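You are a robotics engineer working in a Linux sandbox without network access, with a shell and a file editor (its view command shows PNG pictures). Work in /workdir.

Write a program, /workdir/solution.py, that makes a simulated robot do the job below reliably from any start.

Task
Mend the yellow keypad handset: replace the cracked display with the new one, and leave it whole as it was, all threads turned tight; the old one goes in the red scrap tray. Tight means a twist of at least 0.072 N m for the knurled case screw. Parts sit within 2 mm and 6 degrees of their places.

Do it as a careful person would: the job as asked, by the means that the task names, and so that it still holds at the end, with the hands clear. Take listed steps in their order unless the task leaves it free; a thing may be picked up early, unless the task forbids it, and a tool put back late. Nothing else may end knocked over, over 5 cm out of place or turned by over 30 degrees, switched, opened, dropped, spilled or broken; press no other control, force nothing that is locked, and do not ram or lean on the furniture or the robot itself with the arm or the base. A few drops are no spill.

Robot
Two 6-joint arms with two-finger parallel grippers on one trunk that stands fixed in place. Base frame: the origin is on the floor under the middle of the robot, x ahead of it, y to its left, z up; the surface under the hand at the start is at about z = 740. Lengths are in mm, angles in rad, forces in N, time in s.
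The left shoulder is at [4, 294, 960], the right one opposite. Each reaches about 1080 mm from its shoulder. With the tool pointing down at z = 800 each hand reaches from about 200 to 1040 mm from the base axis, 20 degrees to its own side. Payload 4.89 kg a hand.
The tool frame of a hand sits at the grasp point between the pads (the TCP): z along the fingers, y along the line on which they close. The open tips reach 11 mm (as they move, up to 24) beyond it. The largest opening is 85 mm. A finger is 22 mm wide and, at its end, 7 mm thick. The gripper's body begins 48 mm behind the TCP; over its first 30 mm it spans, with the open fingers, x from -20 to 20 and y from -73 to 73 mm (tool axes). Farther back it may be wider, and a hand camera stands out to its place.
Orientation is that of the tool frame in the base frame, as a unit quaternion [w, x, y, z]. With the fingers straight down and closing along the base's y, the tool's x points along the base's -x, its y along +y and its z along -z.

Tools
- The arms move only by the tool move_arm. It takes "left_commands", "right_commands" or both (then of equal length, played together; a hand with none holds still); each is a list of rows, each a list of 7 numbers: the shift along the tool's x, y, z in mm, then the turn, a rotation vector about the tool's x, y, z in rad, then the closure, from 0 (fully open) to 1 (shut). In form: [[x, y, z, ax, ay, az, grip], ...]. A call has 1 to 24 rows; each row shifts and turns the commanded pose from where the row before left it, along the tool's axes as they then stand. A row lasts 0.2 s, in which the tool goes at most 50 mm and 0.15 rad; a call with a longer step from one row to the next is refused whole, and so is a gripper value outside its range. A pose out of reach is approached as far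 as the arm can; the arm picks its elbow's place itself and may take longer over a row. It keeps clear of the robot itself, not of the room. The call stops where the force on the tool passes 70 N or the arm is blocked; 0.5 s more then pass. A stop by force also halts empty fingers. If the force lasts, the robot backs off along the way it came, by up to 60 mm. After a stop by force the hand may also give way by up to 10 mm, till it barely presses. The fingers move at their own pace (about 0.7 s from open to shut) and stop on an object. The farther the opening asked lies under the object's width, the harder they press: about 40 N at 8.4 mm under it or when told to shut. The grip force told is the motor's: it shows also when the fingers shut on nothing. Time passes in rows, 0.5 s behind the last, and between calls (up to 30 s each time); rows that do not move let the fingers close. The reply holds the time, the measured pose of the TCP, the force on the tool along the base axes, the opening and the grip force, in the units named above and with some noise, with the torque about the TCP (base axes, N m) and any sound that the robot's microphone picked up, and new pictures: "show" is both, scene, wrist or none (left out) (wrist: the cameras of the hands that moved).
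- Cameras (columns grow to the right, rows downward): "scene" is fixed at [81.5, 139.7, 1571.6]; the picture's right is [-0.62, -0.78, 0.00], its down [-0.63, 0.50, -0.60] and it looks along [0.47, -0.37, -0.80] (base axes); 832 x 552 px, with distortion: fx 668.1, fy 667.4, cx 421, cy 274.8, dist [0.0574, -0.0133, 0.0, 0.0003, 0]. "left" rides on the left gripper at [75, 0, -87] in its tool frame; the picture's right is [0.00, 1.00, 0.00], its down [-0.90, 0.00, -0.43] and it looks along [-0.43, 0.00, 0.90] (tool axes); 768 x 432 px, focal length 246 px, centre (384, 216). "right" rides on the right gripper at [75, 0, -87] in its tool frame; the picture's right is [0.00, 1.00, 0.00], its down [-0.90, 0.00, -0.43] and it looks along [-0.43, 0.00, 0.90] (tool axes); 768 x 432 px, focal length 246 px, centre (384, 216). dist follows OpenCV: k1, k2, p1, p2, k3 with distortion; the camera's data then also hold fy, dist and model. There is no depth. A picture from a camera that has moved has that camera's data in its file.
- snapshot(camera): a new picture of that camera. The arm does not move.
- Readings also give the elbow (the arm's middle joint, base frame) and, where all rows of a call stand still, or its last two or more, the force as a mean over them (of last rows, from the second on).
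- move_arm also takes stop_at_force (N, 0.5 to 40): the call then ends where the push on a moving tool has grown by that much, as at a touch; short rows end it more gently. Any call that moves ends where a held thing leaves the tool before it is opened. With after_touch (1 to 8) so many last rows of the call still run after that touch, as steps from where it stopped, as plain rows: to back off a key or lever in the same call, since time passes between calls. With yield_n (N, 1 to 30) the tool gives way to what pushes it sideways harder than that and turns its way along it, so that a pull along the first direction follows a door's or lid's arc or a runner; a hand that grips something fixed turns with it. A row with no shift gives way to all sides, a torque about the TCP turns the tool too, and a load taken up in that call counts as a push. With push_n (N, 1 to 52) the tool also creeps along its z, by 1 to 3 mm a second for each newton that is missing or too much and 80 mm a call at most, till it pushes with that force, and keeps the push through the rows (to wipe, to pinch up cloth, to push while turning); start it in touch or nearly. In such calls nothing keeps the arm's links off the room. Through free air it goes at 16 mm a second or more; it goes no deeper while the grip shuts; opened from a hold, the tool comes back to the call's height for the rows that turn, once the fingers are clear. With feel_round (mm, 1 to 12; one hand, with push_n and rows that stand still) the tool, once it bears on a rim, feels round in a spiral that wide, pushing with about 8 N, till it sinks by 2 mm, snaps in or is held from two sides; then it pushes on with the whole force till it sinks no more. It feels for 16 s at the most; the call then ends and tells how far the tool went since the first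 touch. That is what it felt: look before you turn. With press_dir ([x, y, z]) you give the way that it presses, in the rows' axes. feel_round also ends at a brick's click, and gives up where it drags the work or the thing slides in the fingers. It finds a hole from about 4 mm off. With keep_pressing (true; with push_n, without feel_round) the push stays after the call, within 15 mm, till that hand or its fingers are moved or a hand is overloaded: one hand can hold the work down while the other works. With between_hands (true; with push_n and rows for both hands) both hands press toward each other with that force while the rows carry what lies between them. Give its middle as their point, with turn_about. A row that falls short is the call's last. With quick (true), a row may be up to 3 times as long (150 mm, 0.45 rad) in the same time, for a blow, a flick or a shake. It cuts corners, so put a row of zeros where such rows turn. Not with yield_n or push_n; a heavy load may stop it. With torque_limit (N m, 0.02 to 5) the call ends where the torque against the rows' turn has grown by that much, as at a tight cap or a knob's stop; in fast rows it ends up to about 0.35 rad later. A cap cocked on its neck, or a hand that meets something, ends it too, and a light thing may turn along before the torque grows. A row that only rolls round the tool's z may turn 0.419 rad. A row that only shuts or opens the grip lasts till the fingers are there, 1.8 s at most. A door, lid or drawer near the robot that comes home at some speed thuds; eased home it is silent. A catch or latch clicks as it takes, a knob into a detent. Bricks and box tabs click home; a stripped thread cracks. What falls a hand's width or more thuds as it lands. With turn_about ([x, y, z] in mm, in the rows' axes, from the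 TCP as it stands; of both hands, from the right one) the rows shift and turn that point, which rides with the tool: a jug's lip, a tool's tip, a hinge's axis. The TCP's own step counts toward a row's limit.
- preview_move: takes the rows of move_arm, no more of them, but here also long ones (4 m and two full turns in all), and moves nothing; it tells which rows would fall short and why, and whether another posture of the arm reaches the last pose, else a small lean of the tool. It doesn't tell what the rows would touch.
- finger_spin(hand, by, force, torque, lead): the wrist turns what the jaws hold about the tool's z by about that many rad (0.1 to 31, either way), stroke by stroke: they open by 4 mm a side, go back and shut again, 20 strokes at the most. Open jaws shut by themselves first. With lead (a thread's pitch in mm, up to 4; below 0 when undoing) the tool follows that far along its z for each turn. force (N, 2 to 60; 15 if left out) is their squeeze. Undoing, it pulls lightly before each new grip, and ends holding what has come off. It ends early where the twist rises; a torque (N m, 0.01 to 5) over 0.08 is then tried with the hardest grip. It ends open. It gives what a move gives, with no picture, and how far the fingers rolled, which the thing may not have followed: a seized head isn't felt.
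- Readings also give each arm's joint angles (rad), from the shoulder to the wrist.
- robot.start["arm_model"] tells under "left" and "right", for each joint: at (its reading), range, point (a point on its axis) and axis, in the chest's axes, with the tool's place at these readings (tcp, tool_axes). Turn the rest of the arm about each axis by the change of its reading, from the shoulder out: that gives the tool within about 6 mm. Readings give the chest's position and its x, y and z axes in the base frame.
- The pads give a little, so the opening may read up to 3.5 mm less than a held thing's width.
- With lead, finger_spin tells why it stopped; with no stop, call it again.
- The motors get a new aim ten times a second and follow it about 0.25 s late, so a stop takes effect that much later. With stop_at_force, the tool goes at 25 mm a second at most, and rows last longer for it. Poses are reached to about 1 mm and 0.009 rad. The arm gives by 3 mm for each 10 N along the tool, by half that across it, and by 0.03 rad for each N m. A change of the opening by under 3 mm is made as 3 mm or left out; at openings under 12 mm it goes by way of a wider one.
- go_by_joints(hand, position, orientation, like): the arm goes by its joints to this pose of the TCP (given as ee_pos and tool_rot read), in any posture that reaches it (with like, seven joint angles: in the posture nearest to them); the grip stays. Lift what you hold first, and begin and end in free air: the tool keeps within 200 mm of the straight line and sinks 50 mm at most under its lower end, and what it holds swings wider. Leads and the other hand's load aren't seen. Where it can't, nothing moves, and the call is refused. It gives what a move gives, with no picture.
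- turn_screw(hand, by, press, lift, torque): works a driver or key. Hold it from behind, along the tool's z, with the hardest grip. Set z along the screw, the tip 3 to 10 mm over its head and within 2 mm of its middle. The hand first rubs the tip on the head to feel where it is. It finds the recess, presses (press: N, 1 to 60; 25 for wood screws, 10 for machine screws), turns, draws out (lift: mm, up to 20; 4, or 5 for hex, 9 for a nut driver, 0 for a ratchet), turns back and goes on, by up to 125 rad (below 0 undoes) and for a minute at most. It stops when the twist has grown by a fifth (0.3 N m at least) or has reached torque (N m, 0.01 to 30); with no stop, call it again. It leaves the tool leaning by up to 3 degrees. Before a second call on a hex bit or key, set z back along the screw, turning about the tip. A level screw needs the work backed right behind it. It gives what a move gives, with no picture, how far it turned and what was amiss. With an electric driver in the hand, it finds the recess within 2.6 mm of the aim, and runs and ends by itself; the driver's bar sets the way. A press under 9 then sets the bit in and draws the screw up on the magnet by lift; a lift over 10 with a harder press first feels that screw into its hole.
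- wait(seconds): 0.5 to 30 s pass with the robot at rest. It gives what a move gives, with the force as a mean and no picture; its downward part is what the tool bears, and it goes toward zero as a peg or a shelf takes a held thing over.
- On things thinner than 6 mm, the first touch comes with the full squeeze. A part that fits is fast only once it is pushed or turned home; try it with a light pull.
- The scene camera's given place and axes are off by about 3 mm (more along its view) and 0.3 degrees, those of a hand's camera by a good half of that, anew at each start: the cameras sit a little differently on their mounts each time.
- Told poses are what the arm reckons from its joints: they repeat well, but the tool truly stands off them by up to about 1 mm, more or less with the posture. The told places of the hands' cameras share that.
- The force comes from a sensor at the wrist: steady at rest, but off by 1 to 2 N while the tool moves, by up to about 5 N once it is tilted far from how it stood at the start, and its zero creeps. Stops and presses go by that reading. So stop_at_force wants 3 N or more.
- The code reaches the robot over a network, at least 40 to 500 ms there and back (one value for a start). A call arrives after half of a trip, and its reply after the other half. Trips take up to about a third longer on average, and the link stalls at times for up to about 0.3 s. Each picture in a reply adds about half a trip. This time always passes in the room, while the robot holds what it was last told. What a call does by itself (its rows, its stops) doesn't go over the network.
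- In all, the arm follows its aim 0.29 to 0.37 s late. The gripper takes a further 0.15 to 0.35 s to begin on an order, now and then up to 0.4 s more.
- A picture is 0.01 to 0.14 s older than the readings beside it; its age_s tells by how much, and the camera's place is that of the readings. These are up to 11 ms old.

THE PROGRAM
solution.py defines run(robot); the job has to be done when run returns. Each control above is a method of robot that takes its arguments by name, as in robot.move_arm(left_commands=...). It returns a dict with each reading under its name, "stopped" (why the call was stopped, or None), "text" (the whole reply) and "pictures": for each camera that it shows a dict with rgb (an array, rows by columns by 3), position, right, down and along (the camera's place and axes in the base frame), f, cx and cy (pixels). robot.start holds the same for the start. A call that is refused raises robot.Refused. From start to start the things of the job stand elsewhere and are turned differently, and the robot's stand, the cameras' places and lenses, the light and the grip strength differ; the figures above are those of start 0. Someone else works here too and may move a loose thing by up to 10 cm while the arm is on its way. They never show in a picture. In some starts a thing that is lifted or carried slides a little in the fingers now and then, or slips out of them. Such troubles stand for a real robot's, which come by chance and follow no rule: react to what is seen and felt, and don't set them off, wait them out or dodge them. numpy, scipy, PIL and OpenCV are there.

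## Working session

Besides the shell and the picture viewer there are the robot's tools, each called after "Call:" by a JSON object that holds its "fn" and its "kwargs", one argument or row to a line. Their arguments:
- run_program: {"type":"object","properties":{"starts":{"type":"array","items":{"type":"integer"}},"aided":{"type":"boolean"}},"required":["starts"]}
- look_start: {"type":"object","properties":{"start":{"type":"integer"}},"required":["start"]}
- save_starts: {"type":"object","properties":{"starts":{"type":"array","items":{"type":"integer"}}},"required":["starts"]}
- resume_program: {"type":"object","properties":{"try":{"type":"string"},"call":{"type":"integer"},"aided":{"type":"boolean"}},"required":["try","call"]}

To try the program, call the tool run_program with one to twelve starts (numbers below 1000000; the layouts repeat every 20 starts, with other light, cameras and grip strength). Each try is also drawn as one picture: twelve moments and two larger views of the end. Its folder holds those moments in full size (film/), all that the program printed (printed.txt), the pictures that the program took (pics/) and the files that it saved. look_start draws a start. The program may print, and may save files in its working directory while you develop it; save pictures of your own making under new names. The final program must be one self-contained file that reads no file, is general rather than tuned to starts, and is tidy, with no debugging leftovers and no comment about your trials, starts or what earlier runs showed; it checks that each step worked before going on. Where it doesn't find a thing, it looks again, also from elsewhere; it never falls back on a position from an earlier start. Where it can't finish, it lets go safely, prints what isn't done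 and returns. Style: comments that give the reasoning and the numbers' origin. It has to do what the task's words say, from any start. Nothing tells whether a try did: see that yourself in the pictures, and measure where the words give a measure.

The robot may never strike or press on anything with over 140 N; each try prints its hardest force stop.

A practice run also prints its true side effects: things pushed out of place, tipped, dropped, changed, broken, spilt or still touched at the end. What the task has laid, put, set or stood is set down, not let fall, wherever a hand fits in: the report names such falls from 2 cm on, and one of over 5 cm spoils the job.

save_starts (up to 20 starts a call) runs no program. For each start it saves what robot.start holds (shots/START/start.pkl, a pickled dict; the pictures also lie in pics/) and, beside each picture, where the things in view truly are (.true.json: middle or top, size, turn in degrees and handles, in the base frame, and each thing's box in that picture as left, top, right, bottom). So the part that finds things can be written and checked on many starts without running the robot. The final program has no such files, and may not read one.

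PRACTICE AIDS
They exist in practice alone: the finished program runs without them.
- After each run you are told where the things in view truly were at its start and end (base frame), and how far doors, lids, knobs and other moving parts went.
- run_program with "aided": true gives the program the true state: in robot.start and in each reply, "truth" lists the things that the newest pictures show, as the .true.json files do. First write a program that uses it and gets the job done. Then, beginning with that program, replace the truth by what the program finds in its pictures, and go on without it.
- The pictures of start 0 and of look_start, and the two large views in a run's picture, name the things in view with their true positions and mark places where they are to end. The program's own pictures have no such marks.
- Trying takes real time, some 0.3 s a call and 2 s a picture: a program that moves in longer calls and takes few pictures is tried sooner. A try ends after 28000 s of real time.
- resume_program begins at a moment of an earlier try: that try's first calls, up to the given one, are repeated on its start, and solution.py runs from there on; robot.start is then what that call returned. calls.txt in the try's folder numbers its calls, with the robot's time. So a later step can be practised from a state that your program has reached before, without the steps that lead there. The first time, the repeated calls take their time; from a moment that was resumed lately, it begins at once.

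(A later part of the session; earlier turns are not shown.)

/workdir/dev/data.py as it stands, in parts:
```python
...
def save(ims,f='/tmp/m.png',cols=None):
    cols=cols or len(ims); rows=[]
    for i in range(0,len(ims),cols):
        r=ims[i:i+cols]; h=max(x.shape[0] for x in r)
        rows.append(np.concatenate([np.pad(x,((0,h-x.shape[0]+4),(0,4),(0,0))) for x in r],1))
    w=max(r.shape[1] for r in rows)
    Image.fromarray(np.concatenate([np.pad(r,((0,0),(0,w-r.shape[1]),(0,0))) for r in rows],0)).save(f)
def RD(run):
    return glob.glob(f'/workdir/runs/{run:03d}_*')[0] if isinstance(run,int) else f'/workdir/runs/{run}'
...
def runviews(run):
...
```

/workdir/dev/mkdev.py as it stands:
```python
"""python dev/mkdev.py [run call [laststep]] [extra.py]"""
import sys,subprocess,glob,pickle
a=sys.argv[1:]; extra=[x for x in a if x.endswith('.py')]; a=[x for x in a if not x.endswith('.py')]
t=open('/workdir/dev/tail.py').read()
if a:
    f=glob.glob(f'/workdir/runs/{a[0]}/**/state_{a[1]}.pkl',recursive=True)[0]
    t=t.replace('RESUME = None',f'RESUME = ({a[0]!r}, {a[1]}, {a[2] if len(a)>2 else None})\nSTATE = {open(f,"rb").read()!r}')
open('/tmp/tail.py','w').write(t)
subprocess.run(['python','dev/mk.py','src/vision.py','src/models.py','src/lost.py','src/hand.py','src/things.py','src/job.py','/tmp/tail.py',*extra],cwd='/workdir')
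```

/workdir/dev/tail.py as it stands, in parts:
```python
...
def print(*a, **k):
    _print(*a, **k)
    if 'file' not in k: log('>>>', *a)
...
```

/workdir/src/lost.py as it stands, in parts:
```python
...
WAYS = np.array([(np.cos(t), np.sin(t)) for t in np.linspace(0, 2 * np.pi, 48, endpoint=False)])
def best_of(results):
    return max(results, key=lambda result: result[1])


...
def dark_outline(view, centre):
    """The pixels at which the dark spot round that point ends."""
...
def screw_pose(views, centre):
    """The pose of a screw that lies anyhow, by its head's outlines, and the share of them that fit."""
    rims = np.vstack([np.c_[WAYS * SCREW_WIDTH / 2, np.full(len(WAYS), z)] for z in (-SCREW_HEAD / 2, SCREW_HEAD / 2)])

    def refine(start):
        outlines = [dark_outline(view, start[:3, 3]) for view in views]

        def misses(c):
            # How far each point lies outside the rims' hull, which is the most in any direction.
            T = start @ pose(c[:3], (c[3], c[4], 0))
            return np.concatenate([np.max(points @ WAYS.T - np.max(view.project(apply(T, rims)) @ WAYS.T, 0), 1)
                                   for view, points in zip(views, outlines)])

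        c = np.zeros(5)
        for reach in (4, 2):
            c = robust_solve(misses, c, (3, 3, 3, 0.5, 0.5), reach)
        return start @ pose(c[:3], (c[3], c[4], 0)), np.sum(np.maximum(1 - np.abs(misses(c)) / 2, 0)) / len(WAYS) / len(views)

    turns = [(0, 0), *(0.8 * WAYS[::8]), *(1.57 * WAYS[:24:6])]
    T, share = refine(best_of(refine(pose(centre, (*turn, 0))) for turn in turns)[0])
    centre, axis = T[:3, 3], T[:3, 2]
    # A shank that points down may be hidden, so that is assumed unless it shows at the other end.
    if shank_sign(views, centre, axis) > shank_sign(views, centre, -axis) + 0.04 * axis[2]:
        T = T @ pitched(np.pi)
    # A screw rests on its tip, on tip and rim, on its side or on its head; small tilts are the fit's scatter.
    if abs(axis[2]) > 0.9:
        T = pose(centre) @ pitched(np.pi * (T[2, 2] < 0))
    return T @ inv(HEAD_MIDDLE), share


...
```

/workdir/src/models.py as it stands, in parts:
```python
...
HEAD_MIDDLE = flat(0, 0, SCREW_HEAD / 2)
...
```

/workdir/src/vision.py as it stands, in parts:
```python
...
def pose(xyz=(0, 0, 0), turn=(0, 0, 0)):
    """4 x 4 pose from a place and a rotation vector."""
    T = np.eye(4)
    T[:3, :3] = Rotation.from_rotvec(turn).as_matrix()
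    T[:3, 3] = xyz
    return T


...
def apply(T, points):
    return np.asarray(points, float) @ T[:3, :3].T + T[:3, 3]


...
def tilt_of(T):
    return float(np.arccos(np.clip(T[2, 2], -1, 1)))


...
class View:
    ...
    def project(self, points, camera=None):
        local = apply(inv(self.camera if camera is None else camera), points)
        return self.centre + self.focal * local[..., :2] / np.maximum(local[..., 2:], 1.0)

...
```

```bash
cd /workdir; python - <<'E'
p='/workdir/src/lost.py'; s=open(p).read()
a='''    T, share = refine(best_of(refine(pose(centre, (*turn, 0))) for turn in turns)[0])
    centre, axis = T[:3, 3], T[:3, 2]
'''
b='''    # The outlines are found the better, the nearer the start is to the head's middle.
    for _ in range(2):
        T, share = refine(best_of(refine(pose(centre, (*turn, 0))) for turn in turns)[0])
        centre, axis = T[:3, 3], T[:3, 2]
'''
assert a in s; open(p,'w').write(s.replace(a,b))
E
cd dev; timeout 570 python t_grips.py screw | cut -c1-75; cd ..; python dev/mkdev.py dev/x_inject.py
```

```text
62051 lower sc rel [-86. -90.   7.] tilt 180/ 50 q 0.32 stored 0 n=15 cost 
62051 upper sc rel [-130.   -1.    7.] tilt  90/ 90 q 0.81 stored 0 n=24 co
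63051 lower sc rel [ -70. -100.    7.] tilt 180/180 q 0.71 stored 0 n=14 co
65051 upper sc rel [ -5. -81.   5.] tilt  48/ 51 q 0.76 stored 0 n=15 cost 
66051 lower sc rel [ -96. -135.   19.] tilt   0/  0 q 0.74 stored 0 n=39 co
66051 upper sc rel [  1. -54.   7.] tilt  11/  0 q 0.75 stored 0 n=22 cost 
69051 upper sc rel [ 17. -89.   7.] tilt  90/ 91 q 0.79 stored 0 n=18 cost 
70051 upper sc rel [-27. -79.   7.] tilt  90/ 90 q 0.76 stored 0 n=23 cost 
71051 upper sc rel [ -69. -121.    7.] tilt   0/  0 q 0.75 stored 0 n=12 co
60052 lower sc rel [ -91. -116.   17.] tilt  48/ 76 q 0.64 stored 0 n=24 co
60052 upper sc rel [-57. -93.   7.] tilt   0/  0 q 0.75 stored 0 n=47 cost 
61052 lower sc rel [-105.  -68.    7.] tilt  90/ 90 q 0.82 stored 0 n=16 co
61052 upper sc rel [   0. -105.    7.] tilt 180/180 q 0.53 stored 0 n=4 cos
62052 lower sc rel [-128.  -74.    7.] tilt  90/ 90 q 0.78 stored 0 n=23 co
62052 upper sc rel [-16. -61.   7.] tilt   0/  0 q 0.77 stored 0 n=35 cost 
63052 lower sc rel [-72. -89.   7.] tilt  90/ 94 q 0.72 stored 0 n=23 cost 
63052 upper sc rel [38. -0. 34.] tilt 107/ 88 q 0.36 stored 0 n=0 {'rise': 
66052 lower sc rel [ -91. -134.   19.] tilt  90/ 90 q 0.73 stored 0 n=20 co
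66052 upper sc rel [ -6. -87.   7.] tilt  90/ 89 q 0.72 stored 0 n=22 cost 
67052 lower sc rel [ -8. -54.   7.] tilt  90/ 91 q 0.64 stored 0 n=5 cost 6
67052 upper sc rel [-119.  -55.    7.] tilt  90/ 90 q 0.78 stored 0 n=24 co
68052 lower sc rel [ -33. -129.    7.] tilt  90/ 84 q 0.64 stored 0 n=2 cos
68052 upper sc rel [-102. -105.    7.] tilt  90/ 87 q 0.66 stored 0 n=0 {'r
69052 lower sc rel [ -92. -141.   19.] tilt  90/ 91 q 0.77 stored 0 n=20 co
69052 upper sc rel [ 32. -25.  40.] tilt 180/180 q 0.63 stored 0 n=35 cost 
70052 lower sc rel [-63. -21.  40.] tilt  90/ 88 q 0.64 stored 0 n=27 cost 
71052 lower sc rel [-62.  -5.  40.] tilt   0/  0 q 0.68 stored 0 n=55 cost 
71052 upper sc rel [ -64. -100.    7.] tilt   0/  0 q 0.83 stored 0 n=43 co
```

Call:
{"fn": "run_program", "kwargs": {
  "starts": [72,73,74,75],
  "aided": true
}}

```text
start 72: the program ran to its end; ended at 1057 s after 451 calls; force stops 0; side effects: none; picture: runs/054_start72/film.png
truly, at the start (base frame, mm): new display middle [397.0, -70.0, 754.0], turned -103.0 degrees; display retainer middle [535.0, -210.0, 765.0], turned -90.0 degrees; keypad middle [507.0, -210.0, 771.0], turned -90.0 degrees; yellow front cover middle [535.0, -210.0, 768.0], turned -90.0 degrees; knurled case screw middle [474.0, -210.0, 774.0], turned -90.0 degrees; knurled case screw middle [596.0, -210.0, 774.0], turned -90.0 degrees; cracked display middle [555.0, -210.0, 764.0], turned -90.0 degrees; red scrap tray top [575.0, -390.0, 744.0], turned -90.0 degrees; screw block middle [435.0, -360.0, 746.0], turned -90.0 degrees; spares board middle [508.0, -35.0, 749.0], turned -103.0 degrees; handset body middle [535.0, -210.0, 762.0], turned -90.0 degrees; red scrap tray middle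 [575.0, -390.0, 751.0], turned -90.0 degrees; module bracket middle [590.0, 159.0, 754.0], turned -90.0 degrees; repair leaflet middle [789.0, -210.0, 873.0], turned -90.0 degrees; zoom camera middle [470.0, 159.0, 754.0], turned -90.0 degrees; processor shield middle [415.0, 159.0, 754.0], turned -90.0 degrees
truly, at the end (base frame, mm): new display middle [555.0, -211.0, 764.0], turned -90.0 degrees; display retainer middle [536.0, -211.0, 765.0], turned -90.0 degrees; keypad middle [508.0, -211.0, 771.0], turned -90.0 degrees; yellow front cover middle [535.0, -210.0, 768.0], turned -90.0 degrees; knurled case screw middle [460.0, -17.0, 752.0], turned 166.0 degrees; knurled case screw middle [445.0, -339.0, 753.0], turned -35.0 degrees; cracked display middle [574.0, -390.0, 746.0], turned -90.0 degrees; red scrap tray top [575.0, -390.0, 744.0], turned -90.0 degrees; spares board middle [505.0, -34.0, 749.0], turned -103.0 degrees; zoom camera middle [470.0, 159.0, 754.0], turned -90.0 degrees; processor shield middle [415.0, 159.0, 754.0], turned -90.0 degrees; module bracket middle [590.0, 159.0, 754.0], turned -90.0 degrees; wide camera middle [470.0, 211.0, 754.0], turned -90.0 degrees; handset body middle [535.0, -210.0, 762.0], turned -90.0 degrees; vibration motor middle [415.0, 211.0, 755.0], turned -90.0 degrees; lens ring middle [525.0, 211.0, 754.0], turned -90.0 degrees
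done: find and measure the handset
done: find spares board, screw block and scrap tray
done: take out the case screws
INJECT cover row 6 of 14
cover: the held thing left the tool (injected)
INJECT retainer row 2 of 9
retainer: the held thing left the tool (injected)
done: lift off cover and retainer
INJECT cracked display row 4 of 13
cracked display: the held thing left the tool (injected)
done: put the cracked display in the scrap tray
INJECT new display row 8 of 15
new display: the held thing left the tool (injected)
done: fit the new display
done: put back retainer, keypad and earpiece
done: put back the cover
INJECT lower screw row 14 of 17
lower screw: the held thing left the tool (injected)
stopped: the lower screw cannot be picked up. Not done: turn the case screws tight

start 73: the program ran to its end; ended at 966 s after 483 calls; force stops 0; side effects: none; picture: runs/054_start73/film.png
truly, at the start (base frame, mm): new display middle [485.0, -80.0, 754.0], turned -92.0 degrees; display retainer middle [635.0, -210.0, 765.0], turned -90.0 degrees; keypad middle [607.0, -210.0, 771.0], turned -90.0 degrees; yellow front cover middle [635.0, -210.0, 768.0], turned -90.0 degrees; knurled case screw middle [574.0, -210.0, 774.0], turned -90.0 degrees; knurled case screw middle [696.0, -210.0, 774.0], turned -90.0 degrees; cracked display middle [655.0, -210.0, 764.0], turned -90.0 degrees; red scrap tray top [675.0, -390.0, 744.0], turned -90.0 degrees; screw block middle [535.0, -360.0, 746.0], turned -90.0 degrees; handset body middle [635.0, -210.0, 762.0], turned -90.0 degrees; spares board middle [587.0, -23.0, 749.0], turned -92.0 degrees; red scrap tray middle [675.0, -390.0, 751.0], turned -90.0 degrees; zoom camera middle [570.0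, 159.0, 754.0], turned -90.0 degrees; processor shield middle [515.0, 159.0, 754.0], turned -90.0 degrees; module bracket middle [690.0, 159.0, 754.0], turned -90.0 degrees; wide camera middle [570.0, 211.0, 754.0], turned -90.0 degrees
truly, at the end (base frame, mm): new display middle [655.0, -210.0, 764.0], turned -90.0 degrees; display retainer middle [635.0, -210.0, 765.0], turned -91.0 degrees; keypad middle [608.0, -210.0, 771.0], turned -90.0 degrees; yellow front cover middle [636.0, -210.0, 768.0], turned -90.0 degrees; knurled case screw middle [574.0, -210.0, 774.0], turned -132.0 degrees; knurled case screw middle [696.0, -210.0, 774.0], turned -124.0 degrees; cracked display middle [676.0, -390.0, 746.0], turned -90.0 degrees; red scrap tray top [675.0, -390.0, 744.0], turned -90.0 degrees; handset body middle [635.0, -210.0, 762.0], turned -90.0 degrees; screw block middle [535.0, -360.0, 746.0], turned -90.0 degrees; spares board middle [587.0, -23.0, 749.0], turned -92.0 degrees; red scrap tray middle [675.0, -390.0, 751.0], turned -90.0 degrees; speaker module middle [515.0, 315.0, 755.0], turned -90.0 degrees; repair leaflet middle [868.0, -152.0, 873.0], turned -86.0 degrees; charging port module middle [515.0, 263.0, 755.0], turned -90.0 degrees; vibration motor middle [515.0, 211.0, 755.0], turned -90.0 degrees
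done: find and measure the handset
done: find spares board, screw block and scrap tray
INJECT upper screw row 15 of 19
upper screw: the held thing left the tool (injected)
done: take out the case screws
INJECT cover row 4 of 14
cover: the held thing left the tool (injected)
INJECT retainer row 0 of 10
retainer: the held thing left the tool (injected)
done: lift off cover and retainer
done: put the cracked display in the scrap tray
INJECT new display row 3 of 14
new display: the held thing left the tool (injected)
done: fit the new display
INJECT retainer row 8 of 12
retainer: the held thing left the tool (injected)
earpiece: it does not lie where it was
done: put back retainer, keypad and earpiece
INJECT cover row 2 of 15
cover: the held thing left the tool (injected)
done: put back the cover
INJECT lower screw row 3 of 18
lower screw: the held thing left the tool (injected)
lower screw: twist 0.116 N m after 32.2 rad
lower screw: head -0.0 mm against before
upper screw: twist 0.109 N m after 32.5 rad
upper screw: head +0.3 mm against before
lower screw: twist 0.105 N m after 1.4 rad
done: turn the case screws tight

start 74: the program ran to its end; ended at 847 s after 385 calls; force stops 0; side effects: none; picture: runs/054_start74/film.png
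truly, at the start (base frame, mm): new display middle [611.0, -93.0, 754.0], turned -95.0 degrees; display retainer middle [735.0, -210.0, 765.0], turned -90.0 degrees; keypad middle [707.0, -210.0, 771.0], turned -90.0 degrees; yellow front cover middle [735.0, -210.0, 768.0], turned -90.0 degrees; knurled case screw middle [674.0, -210.0, 774.0], turned -90.0 degrees; knurled case screw middle [796.0, -210.0, 774.0], turned -90.0 degrees; cracked display middle [755.0, -210.0, 764.0], turned -90.0 degrees; red scrap tray top [775.0, -390.0, 744.0], turned -90.0 degrees; processor shield middle [615.0, 159.0, 754.0], turned -90.0 degrees; vibration motor middle [615.0, 211.0, 755.0], turned -90.0 degrees; zoom camera middle [670.0, 159.0, 754.0], turned -90.0 degrees; wide camera middle [670.0, 211.0, 754.0], turned -90.0 degrees; charging port module middle [615.0, 263.0, 755.0], turned -90.0 degrees; sim holder middle [670.0, 263.0, 754.0], turned -90.0 degrees; lens ring middle [725.0, 211.0, 754.0], turned -90.0 degrees; speaker module middle [615.0, 315.0, 755.0], turned -90.0 degrees
truly, at the end (base frame, mm): new display middle [755.0, -210.0, 764.0], turned -91.0 degrees; display retainer middle [735.0, -210.0, 765.0], turned -90.0 degrees; keypad middle [707.0, -209.0, 771.0], turned -90.0 degrees; yellow front cover middle [735.0, -210.0, 768.0], turned -90.0 degrees; knurled case screw middle [674.0, -210.0, 774.0], turned -127.0 degrees; knurled case screw middle [796.0, -210.0, 774.0], turned -35.0 degrees; cracked display middle [775.0, -390.0, 746.0], turned -90.0 degrees; red scrap tray top [775.0, -390.0, 744.0], turned -90.0 degrees; handset body middle [735.0, -210.0, 762.0], turned -90.0 degrees; screw block middle [641.0, -360.0, 746.0],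 turned -90.0 degrees; spares board middle [715.0, -42.0, 749.0], turned -95.0 degrees; red scrap tray middle [775.0, -390.0, 751.0], turned -90.0 degrees; repair leaflet middle [990.0, -157.0, 873.0], turned -92.0 degrees; speaker module middle [615.0, 315.0, 755.0], turned -90.0 degrees; charging port module middle [615.0, 263.0, 755.0], turned -90.0 degrees; vibration motor middle [615.0, 211.0, 755.0], turned -90.0 degrees
done: find and measure the handset
done: find spares board, screw block and scrap tray
INJECT upper screw row 14 of 19
upper screw: the held thing left the tool (injected)
done: take out the case screws
INJECT cover row 1 of 13
cover: the held thing left the tool (injected)
done: lift off cover and retainer
INJECT cracked display row 1 of 12
cracked display: the held thing left the tool (injected)
cracked display: the fingers missed it
done: put the cracked display in the scrap tray
done: fit the new display
INJECT retainer row 3 of 10
retainer: the held thing left the tool (injected)
done: put back retainer, keypad and earpiece
done: put back the cover
INJECT lower screw row 3 of 17
lower screw: the held thing left the tool (injected)
lower screw: twist 0.107 N m after 32.2 rad
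lower screw: head +0.0 mm against before
upper screw: twist 0.098 N m after 32.5 rad
upper screw: head -0.2 mm against before
lower screw: twist 0.120 N m after 1.4 rad
done: turn the case screws tight

start 75: the program ran to its end; ended at 469 s after 241 calls; force stops 0; side effects: none; picture: runs/054_start75/film.png
truly, at the start (base frame, mm): new display middle [573.0, -112.0, 754.0], turned -78.0 degrees; display retainer middle [685.0, -210.0, 765.0], turned -90.0 degrees; keypad middle [657.0, -210.0, 771.0], turned -90.0 degrees; yellow front cover middle [685.0, -210.0, 768.0], turned -90.0 degrees; knurled case screw middle [624.0, -210.0, 774.0], turned -90.0 degrees; knurled case screw middle [746.0, -210.0, 774.0], turned -90.0 degrees; cracked display middle [705.0, -210.0, 764.0], turned -90.0 degrees; red scrap tray top [725.0, -390.0, 744.0], turned -90.0 degrees; processor shield middle [565.0, 159.0, 754.0], turned -90.0 degrees; zoom camera middle [620.0, 159.0, 754.0], turned -90.0 degrees; vibration motor middle [565.0, 211.0, 755.0], turned -90.0 degrees; wide camera middle [620.0, 211.0, 754.0], turned -90.0 degrees; charging port module middle [565.0, 263.0, 755.0], turned -90.0 degrees; lens ring middle [675.0, 211.0, 754.0], turned -90.0 degrees; sim holder middle [620.0, 263.0, 754.0], turned -90.0 degrees; screw block middle [585.0, -360.0, 746.0], turned -90.0 degrees
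truly, at the end (base frame, mm): new display middle [573.0, -112.0, 754.0], turned -78.0 degrees; display retainer middle [685.0, -210.0, 765.0], turned -90.0 degrees; keypad middle [657.0, -210.0, 771.0], turned -90.0 degrees; yellow front cover middle [685.0, -210.0, 768.0], turned -90.0 degrees; knurled case screw middle [585.0, -379.0, 753.0], turned 52.0 degrees; knurled case screw middle [746.0, -210.0, 774.0], turned -90.0 degrees; cracked display middle [705.0, -210.0, 764.0], turned -90.0 degrees; red scrap tray top [725.0, -390.0, 744.0], turned -90.0 degrees; screw block middle [585.0, -360.0, 746.0], turned -89.0 degrees; red scrap tray middle [725.0, -390.0, 751.0], turned -90.0 degrees; handset body middle [685.0, -210.0, 762.0], turned -90.0 degrees; speaker module middle [565.0, 315.0, 755.0], turned -90.0 degrees; charging port module middle [565.0, 263.0, 755.0], turned -90.0 degrees; vibration motor middle [565.0, 211.0, 755.0], turned -90.0 degrees; radio shield middle [620.0, 315.0, 754.0], turned -90.0 degrees; sim holder middle [620.0, 263.0, 754.0], turned -90.0 degrees
done: find and measure the handset
done: find spares board, screw block and scrap tray
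INJECT lower screw row 9 of 18
lower screw: the held thing left the tool (injected)
stopped: the lower screw cannot be picked up. Not done: take out the case screws; lift off cover and retainer; put the cracked display in the scrap tray; fit the new display; put back retainer, keypad and earpiece; put back the cover; turn the case screws tight
```

```bash
cd /workdir; cat > dev/resc.sh <<'E'
#!/bin/bash
# dev/resc.sh run pattern : the rescue lines after an injection
awk -v p="$2" '$0~p{f=1} f' /workdir/runs/$1/debug.txt | grep -v "^      fit" | awk '/truth:/{n=split($0,a,";"); t=""; for(i=1;i<=n;i++) if (a[i]~K) t=t a[i]; last=t; next} /PIC/{next} /^#.*inspect</{next} /inspect /{print $0, "TRUE", last; next} {print}' K="${3:-screw}" | cut -c1-${5:-210} | head -${4:-70}
E
chmod +x dev/resc.sh; dev/resc.sh 054_start75 "INJECT lower" "case screw" 75
```

```text
>>> INJECT lower screw row 9 of 18
#31 t=90.1 _move<bring<_bring n=16 [609.80 -273.90 812.80 | 0 -4 -2] F=[0.07, -0.36, -0.28] Tz=0.02 w=0.0 ff=33.4 q7=0.023 
>>> lower screw: the held thing left the tool (injected)
#32 t=91.4 _move<rescue<take_out<take_out_screws n=3 [609.80 -273.90 812.70 | 0 -4 -2] F=[0.07, -0.27, -0.29] Tz=0.02 w=0.0 ff=33.0 q7=0.023 
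   inspect lower screw [ 611.96 -246.13  754.92    0.01   -1.82    1.17] tilt 1.6741615398735772 0.9280932684111448 TRUE  d case screw 611,-247,755 y47 t90 d case screw 746,-210,774 y0 t0
   inspect lower screw [ 612.02 -246.45  755.19   -0.02   -1.76    1.16] tilt 1.6273057235152086 0.8957280691893539 TRUE  d case screw 611,-247,755 y47 t90 d case screw 746,-210,774 y0 t0
#45 t=112.3 _move<take_up<rescue<take_out n=1 [612.20 -246.20 833.00 | -4 0 -4] F=[-0.1, 0.5, -0.6] Tz=-0.01 w=85.1 ff=0.0 q7=0.075 
   options 6
#46 PREVIEW 'every row is in reach'
   take_up 3.6973057235152087 [ 602.46 -255.5   774.9     0.17   -0.43    0.74] 14 [  3.28  -0.   -23.47  -0.46  -1.11   0.69]
#47 t=115.7 _move<grasp<take_up<rescue n=9 [602.70 -255.40 800.60 | 171 -430 746] F=[-1.0, -0.8, -0.1] Tz=0.05 w=24.5 ff=0.0 q7=-0.798 
#48 t=118.4 _move<lower<land<grasp n=10 [602.80 -255.40 774.60 | 174 -430 746] F=[-1.1, -0.4, -0.7] Tz=0.03 w=24.5 ff=0.1 q7=-0.798 
#49 t=119.9 _move<grasp<take_up<rescue n=1 [602.70 -255.30 775.60 | 174 -430 746] F=[-0.95, -0.57, -0.78] Tz=0.04 w=13.7 ff=29.8 q7=-0.798 
#50 t=121.8 _move<rescue<take_out<take_out_screws n=6 [602.80 -255.10 780.90 | 171 -430 746] F=[-1.35, 0.17, -1.34] Tz=-0.02 w=13.7 ff=29.7 q7=-0.798 
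#51 t=126.3 _move<stand_up<rescue<take_out n=19 [608.80 -42.30 816.10 | 0 2 -1361] F=[0.5, -0.2, -0.2] Tz=0.03 w=13.7 ff=29.8 q7=1.761 
#52 t=128.4 _move<dab<stand_up<rescue n=7 [610.40 -50.00 787.30 | 230 280 -1346] F=[-1.0, 0.1, -0.1] Tz=0.02 w=13.7 ff=29.1 q7=1.627 
#53 t=131.5 _move<lower<dab<stand_up n=14 [610.80 -50.40 773.60 | 228 278 -1346] F=[-0.6, -0.3, -1.2] Tz=0.04 w=13.7 ff=29.0 q7=1.628 ['stopped in row 12 (right hand): the force on the tool changed by as much a
#54 t=132.8 _move<press<dab<stand_up n=3 [610.80 -50.30 773.50 | 230 280 -1346] F=[-0.84, -0.42, 0.97] Tz=0.06 w=13.7 ff=29.7 q7=1.627 
   inspect lower screw [609.72 -45.   750.05  -0.86  -0.06   0.02] tilt 0.863373857218656 0.9286282184924055 TRUE  d case screw 610,-45,750 y-73 t48 d case screw 746,-210,774 y0 t0
#61 t=145.8 _move<take_up<rescue<take_out n=1 [609.10 -45.20 832.50 | 2 -2 -4] F=[1.0, 0.3, -0.3] Tz=0.01 w=85.1 ff=0.1 q7=0.398 
   options 16
#62 PREVIEW 'every row is in reach'
   take_up 0.6633738572186564 [608.78 -32.68 773.13  -0.57   0.53   1.57] 14 [  5.42   0.   -25.61  -0.13   0.13  -1.62]
#63 t=150.2 _move<grasp<take_up<rescue n=14 [608.60 -33.10 798.30 | -578 532 1576] F=[3.4, 1.4, -0.5] Tz=-0.39 w=24.8 ff=0.1 q7=-0.911 
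#64 t=152.8 _move<lower<land<grasp n=10 [608.90 -32.80 773.30 | -575 530 1575] F=[3.4, 1.8, -0.7] Tz=-0.42 w=24.8 ff=0.1 q7=-0.911 
#65 t=154.1 _move<grasp<take_up<rescue n=1 [608.90 -32.80 773.20 | -575 530 1575] F=[3.42, 1.77, -0.68] Tz=-0.42 w=13.7 ff=27.8 q7=-0.913 
#66 t=156.0 _move<rescue<take_out<take_out_screws n=6 [609.00 -32.90 779.90 | -575 530 1575] F=[3.41, 1.6, -0.34] Tz=-0.43 w=13.7 ff=27.4 q7=-0.913 
#67 t=161.5 _move<stand_up<rescue<take_out n=24 [591.80 -281.50 816.60 | -2 -4 -1568] F=[0.6, 0.4, -0.6] Tz=0.0 w=13.7 ff=27.5 q7=1.578 
#68 t=163.0 _move<stand_up<rescue<take_out n=4 [584.70 -380.80 816.20 | 2 -2 -1576] F=[0.0, -0.1, -0.2] Tz=0.0 w=13.7 ff=27.9 q7=1.393 
#69 t=164.5 _move<bring<_bring n=4 [585.10 -370.80 811.80 | -122 -129 -1573] F=[1.0, 0.5, -0.6] Tz=-0.04 w=13.7 ff=28.5 q7=1.485 
#71 t=166.6 _move<dab<enter_block<stand_up n=6 [593.30 -369.70 787.90 | -133 -131 -1572] F=[0.7, 0.3, -0.1] Tz=-0.03 w=13.7 ff=27.4 q7=1.492 
#72 t=168.4 _move<lower<dab<enter_block n=9 [593.00 -370.60 782.40 | -131 -131 -1572] F=[1.2, 0.9, 0.2] Tz=-0.05 w=13.7 ff=27.3 q7=1.491 ['stopped in row 6 (right hand): the force on the tool changed by as much
#73 t=169.7 _move<press<dab<enter_block n=3 [593.00 -370.60 782.40 | -131 -131 -1571] F=[0.74, 1.0, 2.74] Tz=-0.06 w=13.7 ff=27.5 q7=1.491 
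   enter [  5.54   0.   -25.59] [  5.6    0.05 -25.6 ] [  5.61   0.   -25.19]
#74 t=170.9 _move<dab<enter_block<stand_up n=3 [585.90 -370.40 785.30 | -131 -131 -1572] F=[1.6, 0.9, -0.1] Tz=-0.06 w=13.7 ff=27.8 q7=1.491 
#75 t=173.0 _move<lower<dab<enter_block n=8 [585.80 -370.60 778.20 | -131 -131 -1572] F=[0.9, 0.9, 0.0] Tz=-0.01 w=13.7 ff=27.6 q7=1.491 ['stopped in row 7 (right hand): the force on the tool changed by as much
#76 t=174.3 _move<press<dab<enter_block n=3 [585.90 -370.60 778.10 | -131 -131 -1572] F=[0.72, 0.55, 2.1] Tz=-0.01 w=13.7 ff=27.9 q7=1.489 
   inspect lower screw [ 585.98 -379.7   759.86    0.      3.14    0.  ] tilt 3.141592653589793 0.9724595609742059 TRUE  d case screw 585,-380,753 y101 t0 d case screw 746,-210,774 y0 t0
#83 t=187.4 _move<take_up<rescue<take_out n=1 [585.60 -380.10 832.50 | 0 -2 0] F=[0.2, 0.5, -1.1] Tz=0.0 w=85.1 ff=0.0 q7=-0.182 
   options 24
#84 PREVIEW 'every row is in reach'
   take_up 9.395111768038088 [ 581.76 -379.7   779.57    0.     -0.45    0.  ] 14 [ -4.78   0.   -19.58  -0.    -2.69  -0.  ]
#85 t=190.6 _move<grasp<take_up<rescue n=7 [581.40 -380.00 804.90 | -2 -446 2] F=[-0.2, 0.2, -0.4] Tz=0.0 w=25.6 ff=0.0 q7=-0.209 
#86 t=193.3 _move<lower<land<grasp n=10 [581.60 -380.20 779.80 | -2 -446 2] F=[0.8, 0.2, -0.1] Tz=0.0 w=25.6 ff=0.2 q7=-0.209 
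#87 t=194.8 _move<grasp<take_up<rescue n=1 [581.60 -380.20 779.80 | -2 -446 2] F=[0.83, 0.06, -0.02] Tz=0.02 w=13.7 ff=30.1 q7=-0.209 
#88 t=196.5 _move<rescue<take_out<take_out_screws n=5 [581.60 -380.00 785.10 | -2 -446 2] F=[0.2, -0.17, -1.02] Tz=0.02 w=13.7 ff=30.1 q7=-0.209 
#89 t=201.6 _move<stand_up<rescue<take_out n=22 [608.40 -42.50 816.10 | 0 2 -1358] F=[0.1, -0.6, -0.6] Tz=0.01 w=13.7 ff=29.8 q7=1.758 
#90 t=204.1 _move<dab<stand_up<rescue n=9 [613.40 -64.50 775.80 | 592 730 -1268] F=[-2.9, -1.0, -2.2] Tz=-0.24 w=13.7 ff=30.1 q7=1.353 
#91 t=206.0 _move<lower<dab<stand_up n=14 [613.10 -64.10 769.20 | 592 730 -1268] F=[-2.6, -0.9, -1.3] Tz=-0.19 w=13.7 ff=29.9 q7=1.353 ['stopped in row 7 (right hand): the force on the tool changed by as much a
#92 t=207.3 _move<press<dab<stand_up n=3 [613.10 -64.00 769.20 | 592 732 -1268] F=[-3.06, -0.82, 1.19] Tz=-0.19 w=13.7 ff=30.3 q7=1.351 
   inspect lower screw [602.49 -28.83 751.49  -0.12  -1.31  -1.46] tilt 1.1798945948028334 0.9312869527825584 TRUE  d case screw 602,-28,750 y106 t48 d case screw 746,-210,774 y0 t0
#99 t=221.3 _move<take_up<rescue<take_out n=1 [609.00 -46.40 832.10 | -2 2 -2] F=[0.3, 0.6, -0.5] Tz=-0.01 w=85.1 ff=0.0 q7=0.396 
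   options 16
#100 PREVIEW 'every row is in reach'
   take_up 3.4701054051971654 [594.83 -18.45 772.75  -0.21  -0.42  -0.92] 14 [  2.37  -0.   -24.76   0.27  -0.69  -0.71]
#101 t=225.0 _move<grasp<take_up<rescue n=10 [594.90 -18.30 797.90 | -209 -416 -918] F=[2.2, 0.8, 0.0] Tz=-0.17 w=24.8 ff=0.0 q7=1.531 
#102 t=227.7 _move<lower<land<grasp n=10 [594.90 -18.90 772.00 | -211 -414 -916] F=[1.9, 1.0, -0.2] Tz=-0.17 w=24.8 ff=0.1 q7=1.529 
#103 t=228.8 _move<lower<land<grasp n=2 [594.90 -18.70 773.30 | -209 -416 -918] F=[1.6, 1.3, -0.2] Tz=-0.19 w=24.8 ff=0.0 q7=1.529 
#104 t=229.9 _move<lower<land<grasp n=2 [594.90 -18.70 773.20 | -209 -416 -918] F=[1.2, 0.8, 0.0] Tz=-0.15 w=24.8 ff=0.1 q7=1.529 
#105 t=231.2 _move<grasp<take_up<rescue n=1 [594.90 -18.70 773.10 | -211 -414 -918] F=[1.29, 0.84, -0.2] Tz=-0.15 w=13.7 ff=28.2 q7=1.529 
#106 t=233.1 _move<rescue<take_out<take_out_screws n=6 [595.10 -18.60 778.40 | -209 -416 -918] F=[1.64, 0.71, -0.35] Tz=-0.19 w=13.7 ff=28.2 q7=1.529 
#107 t=235.4 _move<stand_up<rescue<take_out n=8 [608.90 -43.30 816.40 | 0 2 -1360] F=[0.1, 0.8, -0.7] Tz=-0.01 w=13.7 ff=28.0 q7=1.758 
#108 t=237.3 _move<dab<stand_up<rescue n=6 [608.00 -40.60 787.30 | -74 -95 -1358] F=[1.2, 0.4, -0.5] Tz=-0.05 w=13.7 ff=28.0 q7=1.803 
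#109 t=239.8 _move<lower<dab<stand_up n=14 [608.00 -40.70 776.50 | -74 -93 -1359] F=[0.2, 0.2, 0.4] Tz=-0.03 w=13.7 ff=28.3 q7=1.803 ['stopped in row 10 (right hand): the force on the tool changed by as much as
#110 t=241.2 _move<press<dab<stand_up n=3 [608.50 -40.90 776.40 | -74 -95 -1359] F=[-0.36, 0.46, 2.56] Tz=-0.02 w=13.7 ff=28.4 q7=1.803 
   inspect lower screw [606.78 -39.38 752.     0.24  -2.16  -2.04] tilt 1.626390550372029 0.9126599705539612 TRUE  d case screw 606,-39,752 y105 t90 d case screw 746,-210,774 y0 t0
#117 t=253.7 _move<take_up<rescue<take_out n=1 [609.80 -45.80 832.00 | 0 2 -2] F=[0.4, 0.1, -0.7] Tz=-0.02 w=85.1 ff=0.0 q7=0.396 
   options 24
#118 PREVIEW 'every row is in reach'
   take_up 4.146390550372028 [605.97 -35.93 773.91   0.     0.    -1.34] 14 [  3.54   0.   -21.91   1.24  -1.25  -1.18]
#119 t=256.9 _move<grasp<take_up<rescue n=8 [605.90 -35.70 799.20 | 0 4 -1338] F=[1.0, -0.4, -0.6] Tz=0.01 w=25.2 ff=0.0 q7=1.749 
#120 t=259.5 _move<lower<land<grasp n=10 [605.90 -35.50 773.80 | 0 4 -1338] F=[-0.1, 0.3, -0.1] Tz=-0.01 w=25.2 ff=0.0 q7=1.749 
#121 t=261.0 _move<grasp<take_up<rescue n=1 [605.80 -35.50 773.80 | 0 4 -1338] F=[-0.1, 0.37, 0.1] Tz=-0.01 w=13.7 ff=26.3 q7=1.749 
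#122 t=262.9 _move<rescue<take_out<take_out_screws n=6 [605.60 -35.40 779.60 | 0 4 -1338] F=[0.12, -0.77, -0.51] Tz=-0.01 w=13.7 ff=25.9 q7=1.749 
#123 t=264.6 _move<stand_up<rescue<take_out n=5 [609.10 -42.30 816.90 | 2 2 -1355] F=[0.0, -0.1, -0.5] Tz=0.0 w=13.7 ff=26.3 q7=1.756 
```

```bash
cd /workdir; dev/resc.sh 054_start72 "INJECT lower" "case screw" 200 | grep -v "^#"
```

```text
>>> INJECT lower screw row 14 of 17
>>> lower screw: the held thing left the tool (injected)
   inspect lower screw [ 427.61 -251.46  747.72    0.      3.14    0.  ] tilt 3.141592653589793 0.769208089830542 TRUE  d case screw 428,-251,747 y47 t180 d case screw 436,-340,753 y53 t0
   inspect lower screw [ 427.81 -251.67  747.38    0.      3.14    0.  ] tilt 3.141592653589793 0.8967186988846338 TRUE  d case screw 428,-251,747 y47 t180 d case screw 436,-340,753 y53 t0
   options 27
   take_up 9.47451872349053 [ 423.59 -251.67  767.17    0.     -0.45    0.  ] 14 [ -4.81   0.   -19.65  -0.    -2.69  -0.  ]
   inspect lower screw [453.8  -28.68 751.52   0.21   2.21   2.02] tilt 1.6618478791898488 0.8887035567661816 TRUE  d case screw 454,-28,752 y257 t90 d case screw 436,-340,753 y53 t0
   options 24
   take_up 3.9818478791898477 [456.43 -15.75 771.97  -0.48   0.59   1.31] 14 [  3.09  -0.   -24.14   0.75   0.75   1.43]
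   inspect lower screw [458.98 -26.17 749.51  -0.86   0.23  -0.1 ] tilt 0.8892238859653646 0.9561619438720971 TRUE  d case screw 459,-26,750 y203 t48 d case screw 436,-340,753 y53 t0
   options 16
   take_up 3.409223885965363 [459.84 -23.55 773.86   0.     0.     1.25] 14 [ -2.76   0.   -24.35  -0.6    0.74  -1.26]
   inspect lower screw [458.76 -25.7  749.13  -0.83   0.22  -0.1 ] tilt 0.8591951791929167 0.9495814329952178 TRUE  d case screw 459,-25,750 y208 t48 d case screw 436,-340,753 y53 t0
   options 16
   take_up 1.2251026727652707 [462.46 -13.97 772.17  -0.42  -0.31  -1.84] 14 [  1.06   0.   -26.1   -0.36  -0.3    1.75]
   enter [  0.92   0.   -25.94] [  1.67  -0.07 -25.62] [  0.59  -0.   -25.19]
   inspect lower screw [ 439.44 -378.25  758.8    -0.02   -3.04    0.72] tilt 2.672917771387204 0.9568872198630862 TRUE  d case screw 439,-380,753 y35 t0 d case screw 440,-340,753 y54 t0
   options 8
   take_up 8.081671085548814 [ 439.37 -379.85  777.75    0.      0.      1.53] 14 [  1.6    0.   -18.94  -1.93  -1.99   0.46]
   inspect lower screw [458.71 -21.91 749.18   0.86  -0.03  -0.01] tilt 0.8643558913508267 0.9239371173930548 TRUE  d case screw 459,-22,750 y219 t48 d case screw 440,-340,753 y54 t0
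   options 16
   take_up 0.6643559509554716 [458.26 -34.25 772.26   0.56   0.54  -1.53] 14 [  5.42   0.   -25.61   0.13   0.13   1.59]
   enter [  5.52   0.   -25.6 ] [  5.1   -0.2  -25.53] [  5.53   0.   -25.59]
   inspect lower screw [ 448.38 -378.77  753.52    0.02   -0.95    0.02] tilt 0.9453867848743922 0.9727190034451434 TRUE  d case screw 446,-379,753 y214 t0 d case screw 445,-339,753 y54 t0
   options 5
   take_up 3.4653867848743922 [ 445.5  -378.85  777.71    0.      0.      0.03] 14 [  2.88   0.   -24.19   0.    -0.95  -0.01]
   inspect lower screw [459.75 -22.4  750.01   0.     0.     0.  ] tilt 0.0 0.9521592697487714 TRUE  d case screw 459,-22,752 y108 t0 d case screw 445,-339,753 y54 t0
   options 55
   take_up 0.0 [459.75 -22.4  775.67   0.     0.     0.  ] 14 [  0.     0.   -25.66   0.     0.     0.  ]
   enter [  0.2    0.   -25.69] [  0.4   -0.03 -25.69] [  0.2    0.   -24.14]
   inspect lower screw [ 445.97 -377.86  752.59    0.48    0.08    0.04] tilt 0.4850186024945933 0.9527208267402816 TRUE  d case screw 446,-379,753 y110 t0 d case screw 445,-339,753 y55 t0
   options 8
   take_up 3.7149813975054067 [ 446.29 -379.48  777.84    0.      0.     -1.38] 14 [ -1.66   0.   -25.25   0.34   0.4    1.38]
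   inspect lower screw [459.04 -17.46 751.43   0.26   2.14   2.03] tilt 1.6217058755543758 0.8868318129038499 TRUE  d case screw 459,-16,752 y256 t90 d case screw 445,-339,753 y55 t0
   options 24
   take_up 3.9417058755543755 [462.36  -4.68 772.02  -0.46   0.59   1.26] 14 [  3.17  -0.   -24.26   0.72   0.72   1.44]
>>> stopped: the lower screw cannot be picked up. Not done: turn the case screws tight
```

```bash
cd /workdir/dev; cat > insp.py <<'E'
from data import *
from models import *
from lost import *
np.set_printoptions(suppress=True,precision=2,linewidth=200)
def inspections(run,key='screw'):
    """(views, estimated pose, truth centre, truth tilt, twin centre)"""
    V=runviews(run); out=[]; last=[]
    for l in open(RD(run)+'/debug.txt'):
        m=re.match(r'#(\d+) PIC',l)
        if m: last.append(int(m.group(1)))
        m=re.match(r'   inspect (.*?) \[(.*?)\] tilt (\S+) (\S+)',l)
        if m and key in m.group(1):
            t=np.array(m.group(2).split(),float); T=pose(t[:3],t[3:]); ks=last[-3:]
            tr=[(np.array(x[:3],float),float(x[4])) for k in ks[::-1] for x in re.findall(r'case screw (\S+),(\S+),(\S+) y(\S+) t(\d+)',V[k].truth)]
            tr.sort(key=lambda x:np.linalg.norm(x[0][:2]-t[:2]))
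            tw=[x[0] for x in tr if np.linalg.norm(x[0]-tr[0][0])>10]
            if tr: out.append((run,ks,T,tr[0][0],tr[0][1],tw[0] if tw else None))
    return out
def tile(v,T,outl=True,r=22,s=4):
    c=(T@HEAD_MIDDLE)[:3,3]; u=v.project(c).astype(int)
    im=cv2.resize(np.pad(v.raw,((r,r),(r,r),(0,0)))[u[1]:u[1]+2*r,u[0]:u[0]+2*r],None,fx=s,fy=s,interpolation=cv2.INTER_CUBIC)
    im=(255*(im/255.)**0.7).astype(np.uint8)
    f=lambda p:tuple(np.round((p-u+r+0.5)*s-0.5).astype(int))
    for z in (0,7.1):
        for p_ in v.project(apply(T,np.c_[WAYS*6.8,np.full(48,z)]))[::2]: cv2.circle(im,f(p_),0,(0,255,0) if z else (0,160,255),-1)
    if outl:
        for p_ in dark_outline(v,c): cv2.circle(im,f(p_),1,(255,0,0),-1)
    cv2.line(im,f(v.project(apply(T,(0,0,0)))),f(v.project(apply(T,(0,0,-6)))),(0,160,255),1)
    return im
if __name__=='__main__':
    ims=[]
    for run in sys.argv[1:]:
        V=runviews(run)
        for _,ks,T,c,tilt,tw in inspections(run):
            if abs(np.degrees(tilt_of(T))-tilt)>15:
                print(run,ks,c,tilt,round(np.degrees(tilt_of(T))))
                ims+=[tile(V[k](),T) for k in ks]
    save(ims,cols=6)
E
python insp.py 054_start72 054_start73 054_start74 054_start75
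```

```text
054_start72 [341, 343, 345] [ 439. -380.  753.] 0.0 153
054_start72 [379, 381, 383] [ 446. -379.  753.] 0.0 54
054_start72 [422, 424, 426] [ 446. -379.  753.] 0.0 28
054_start75 [78, 80, 82] [ 585. -380.  753.] 0.0 180
054_start75 [94, 96, 98] [602. -28. 750.] 48.0 68
054_start75 [182, 184, 186] [ 585. -380.  753.] 0.0 26
054_start75 [228, 230, 232] [ 585. -379.  753.] 0.0 28
```

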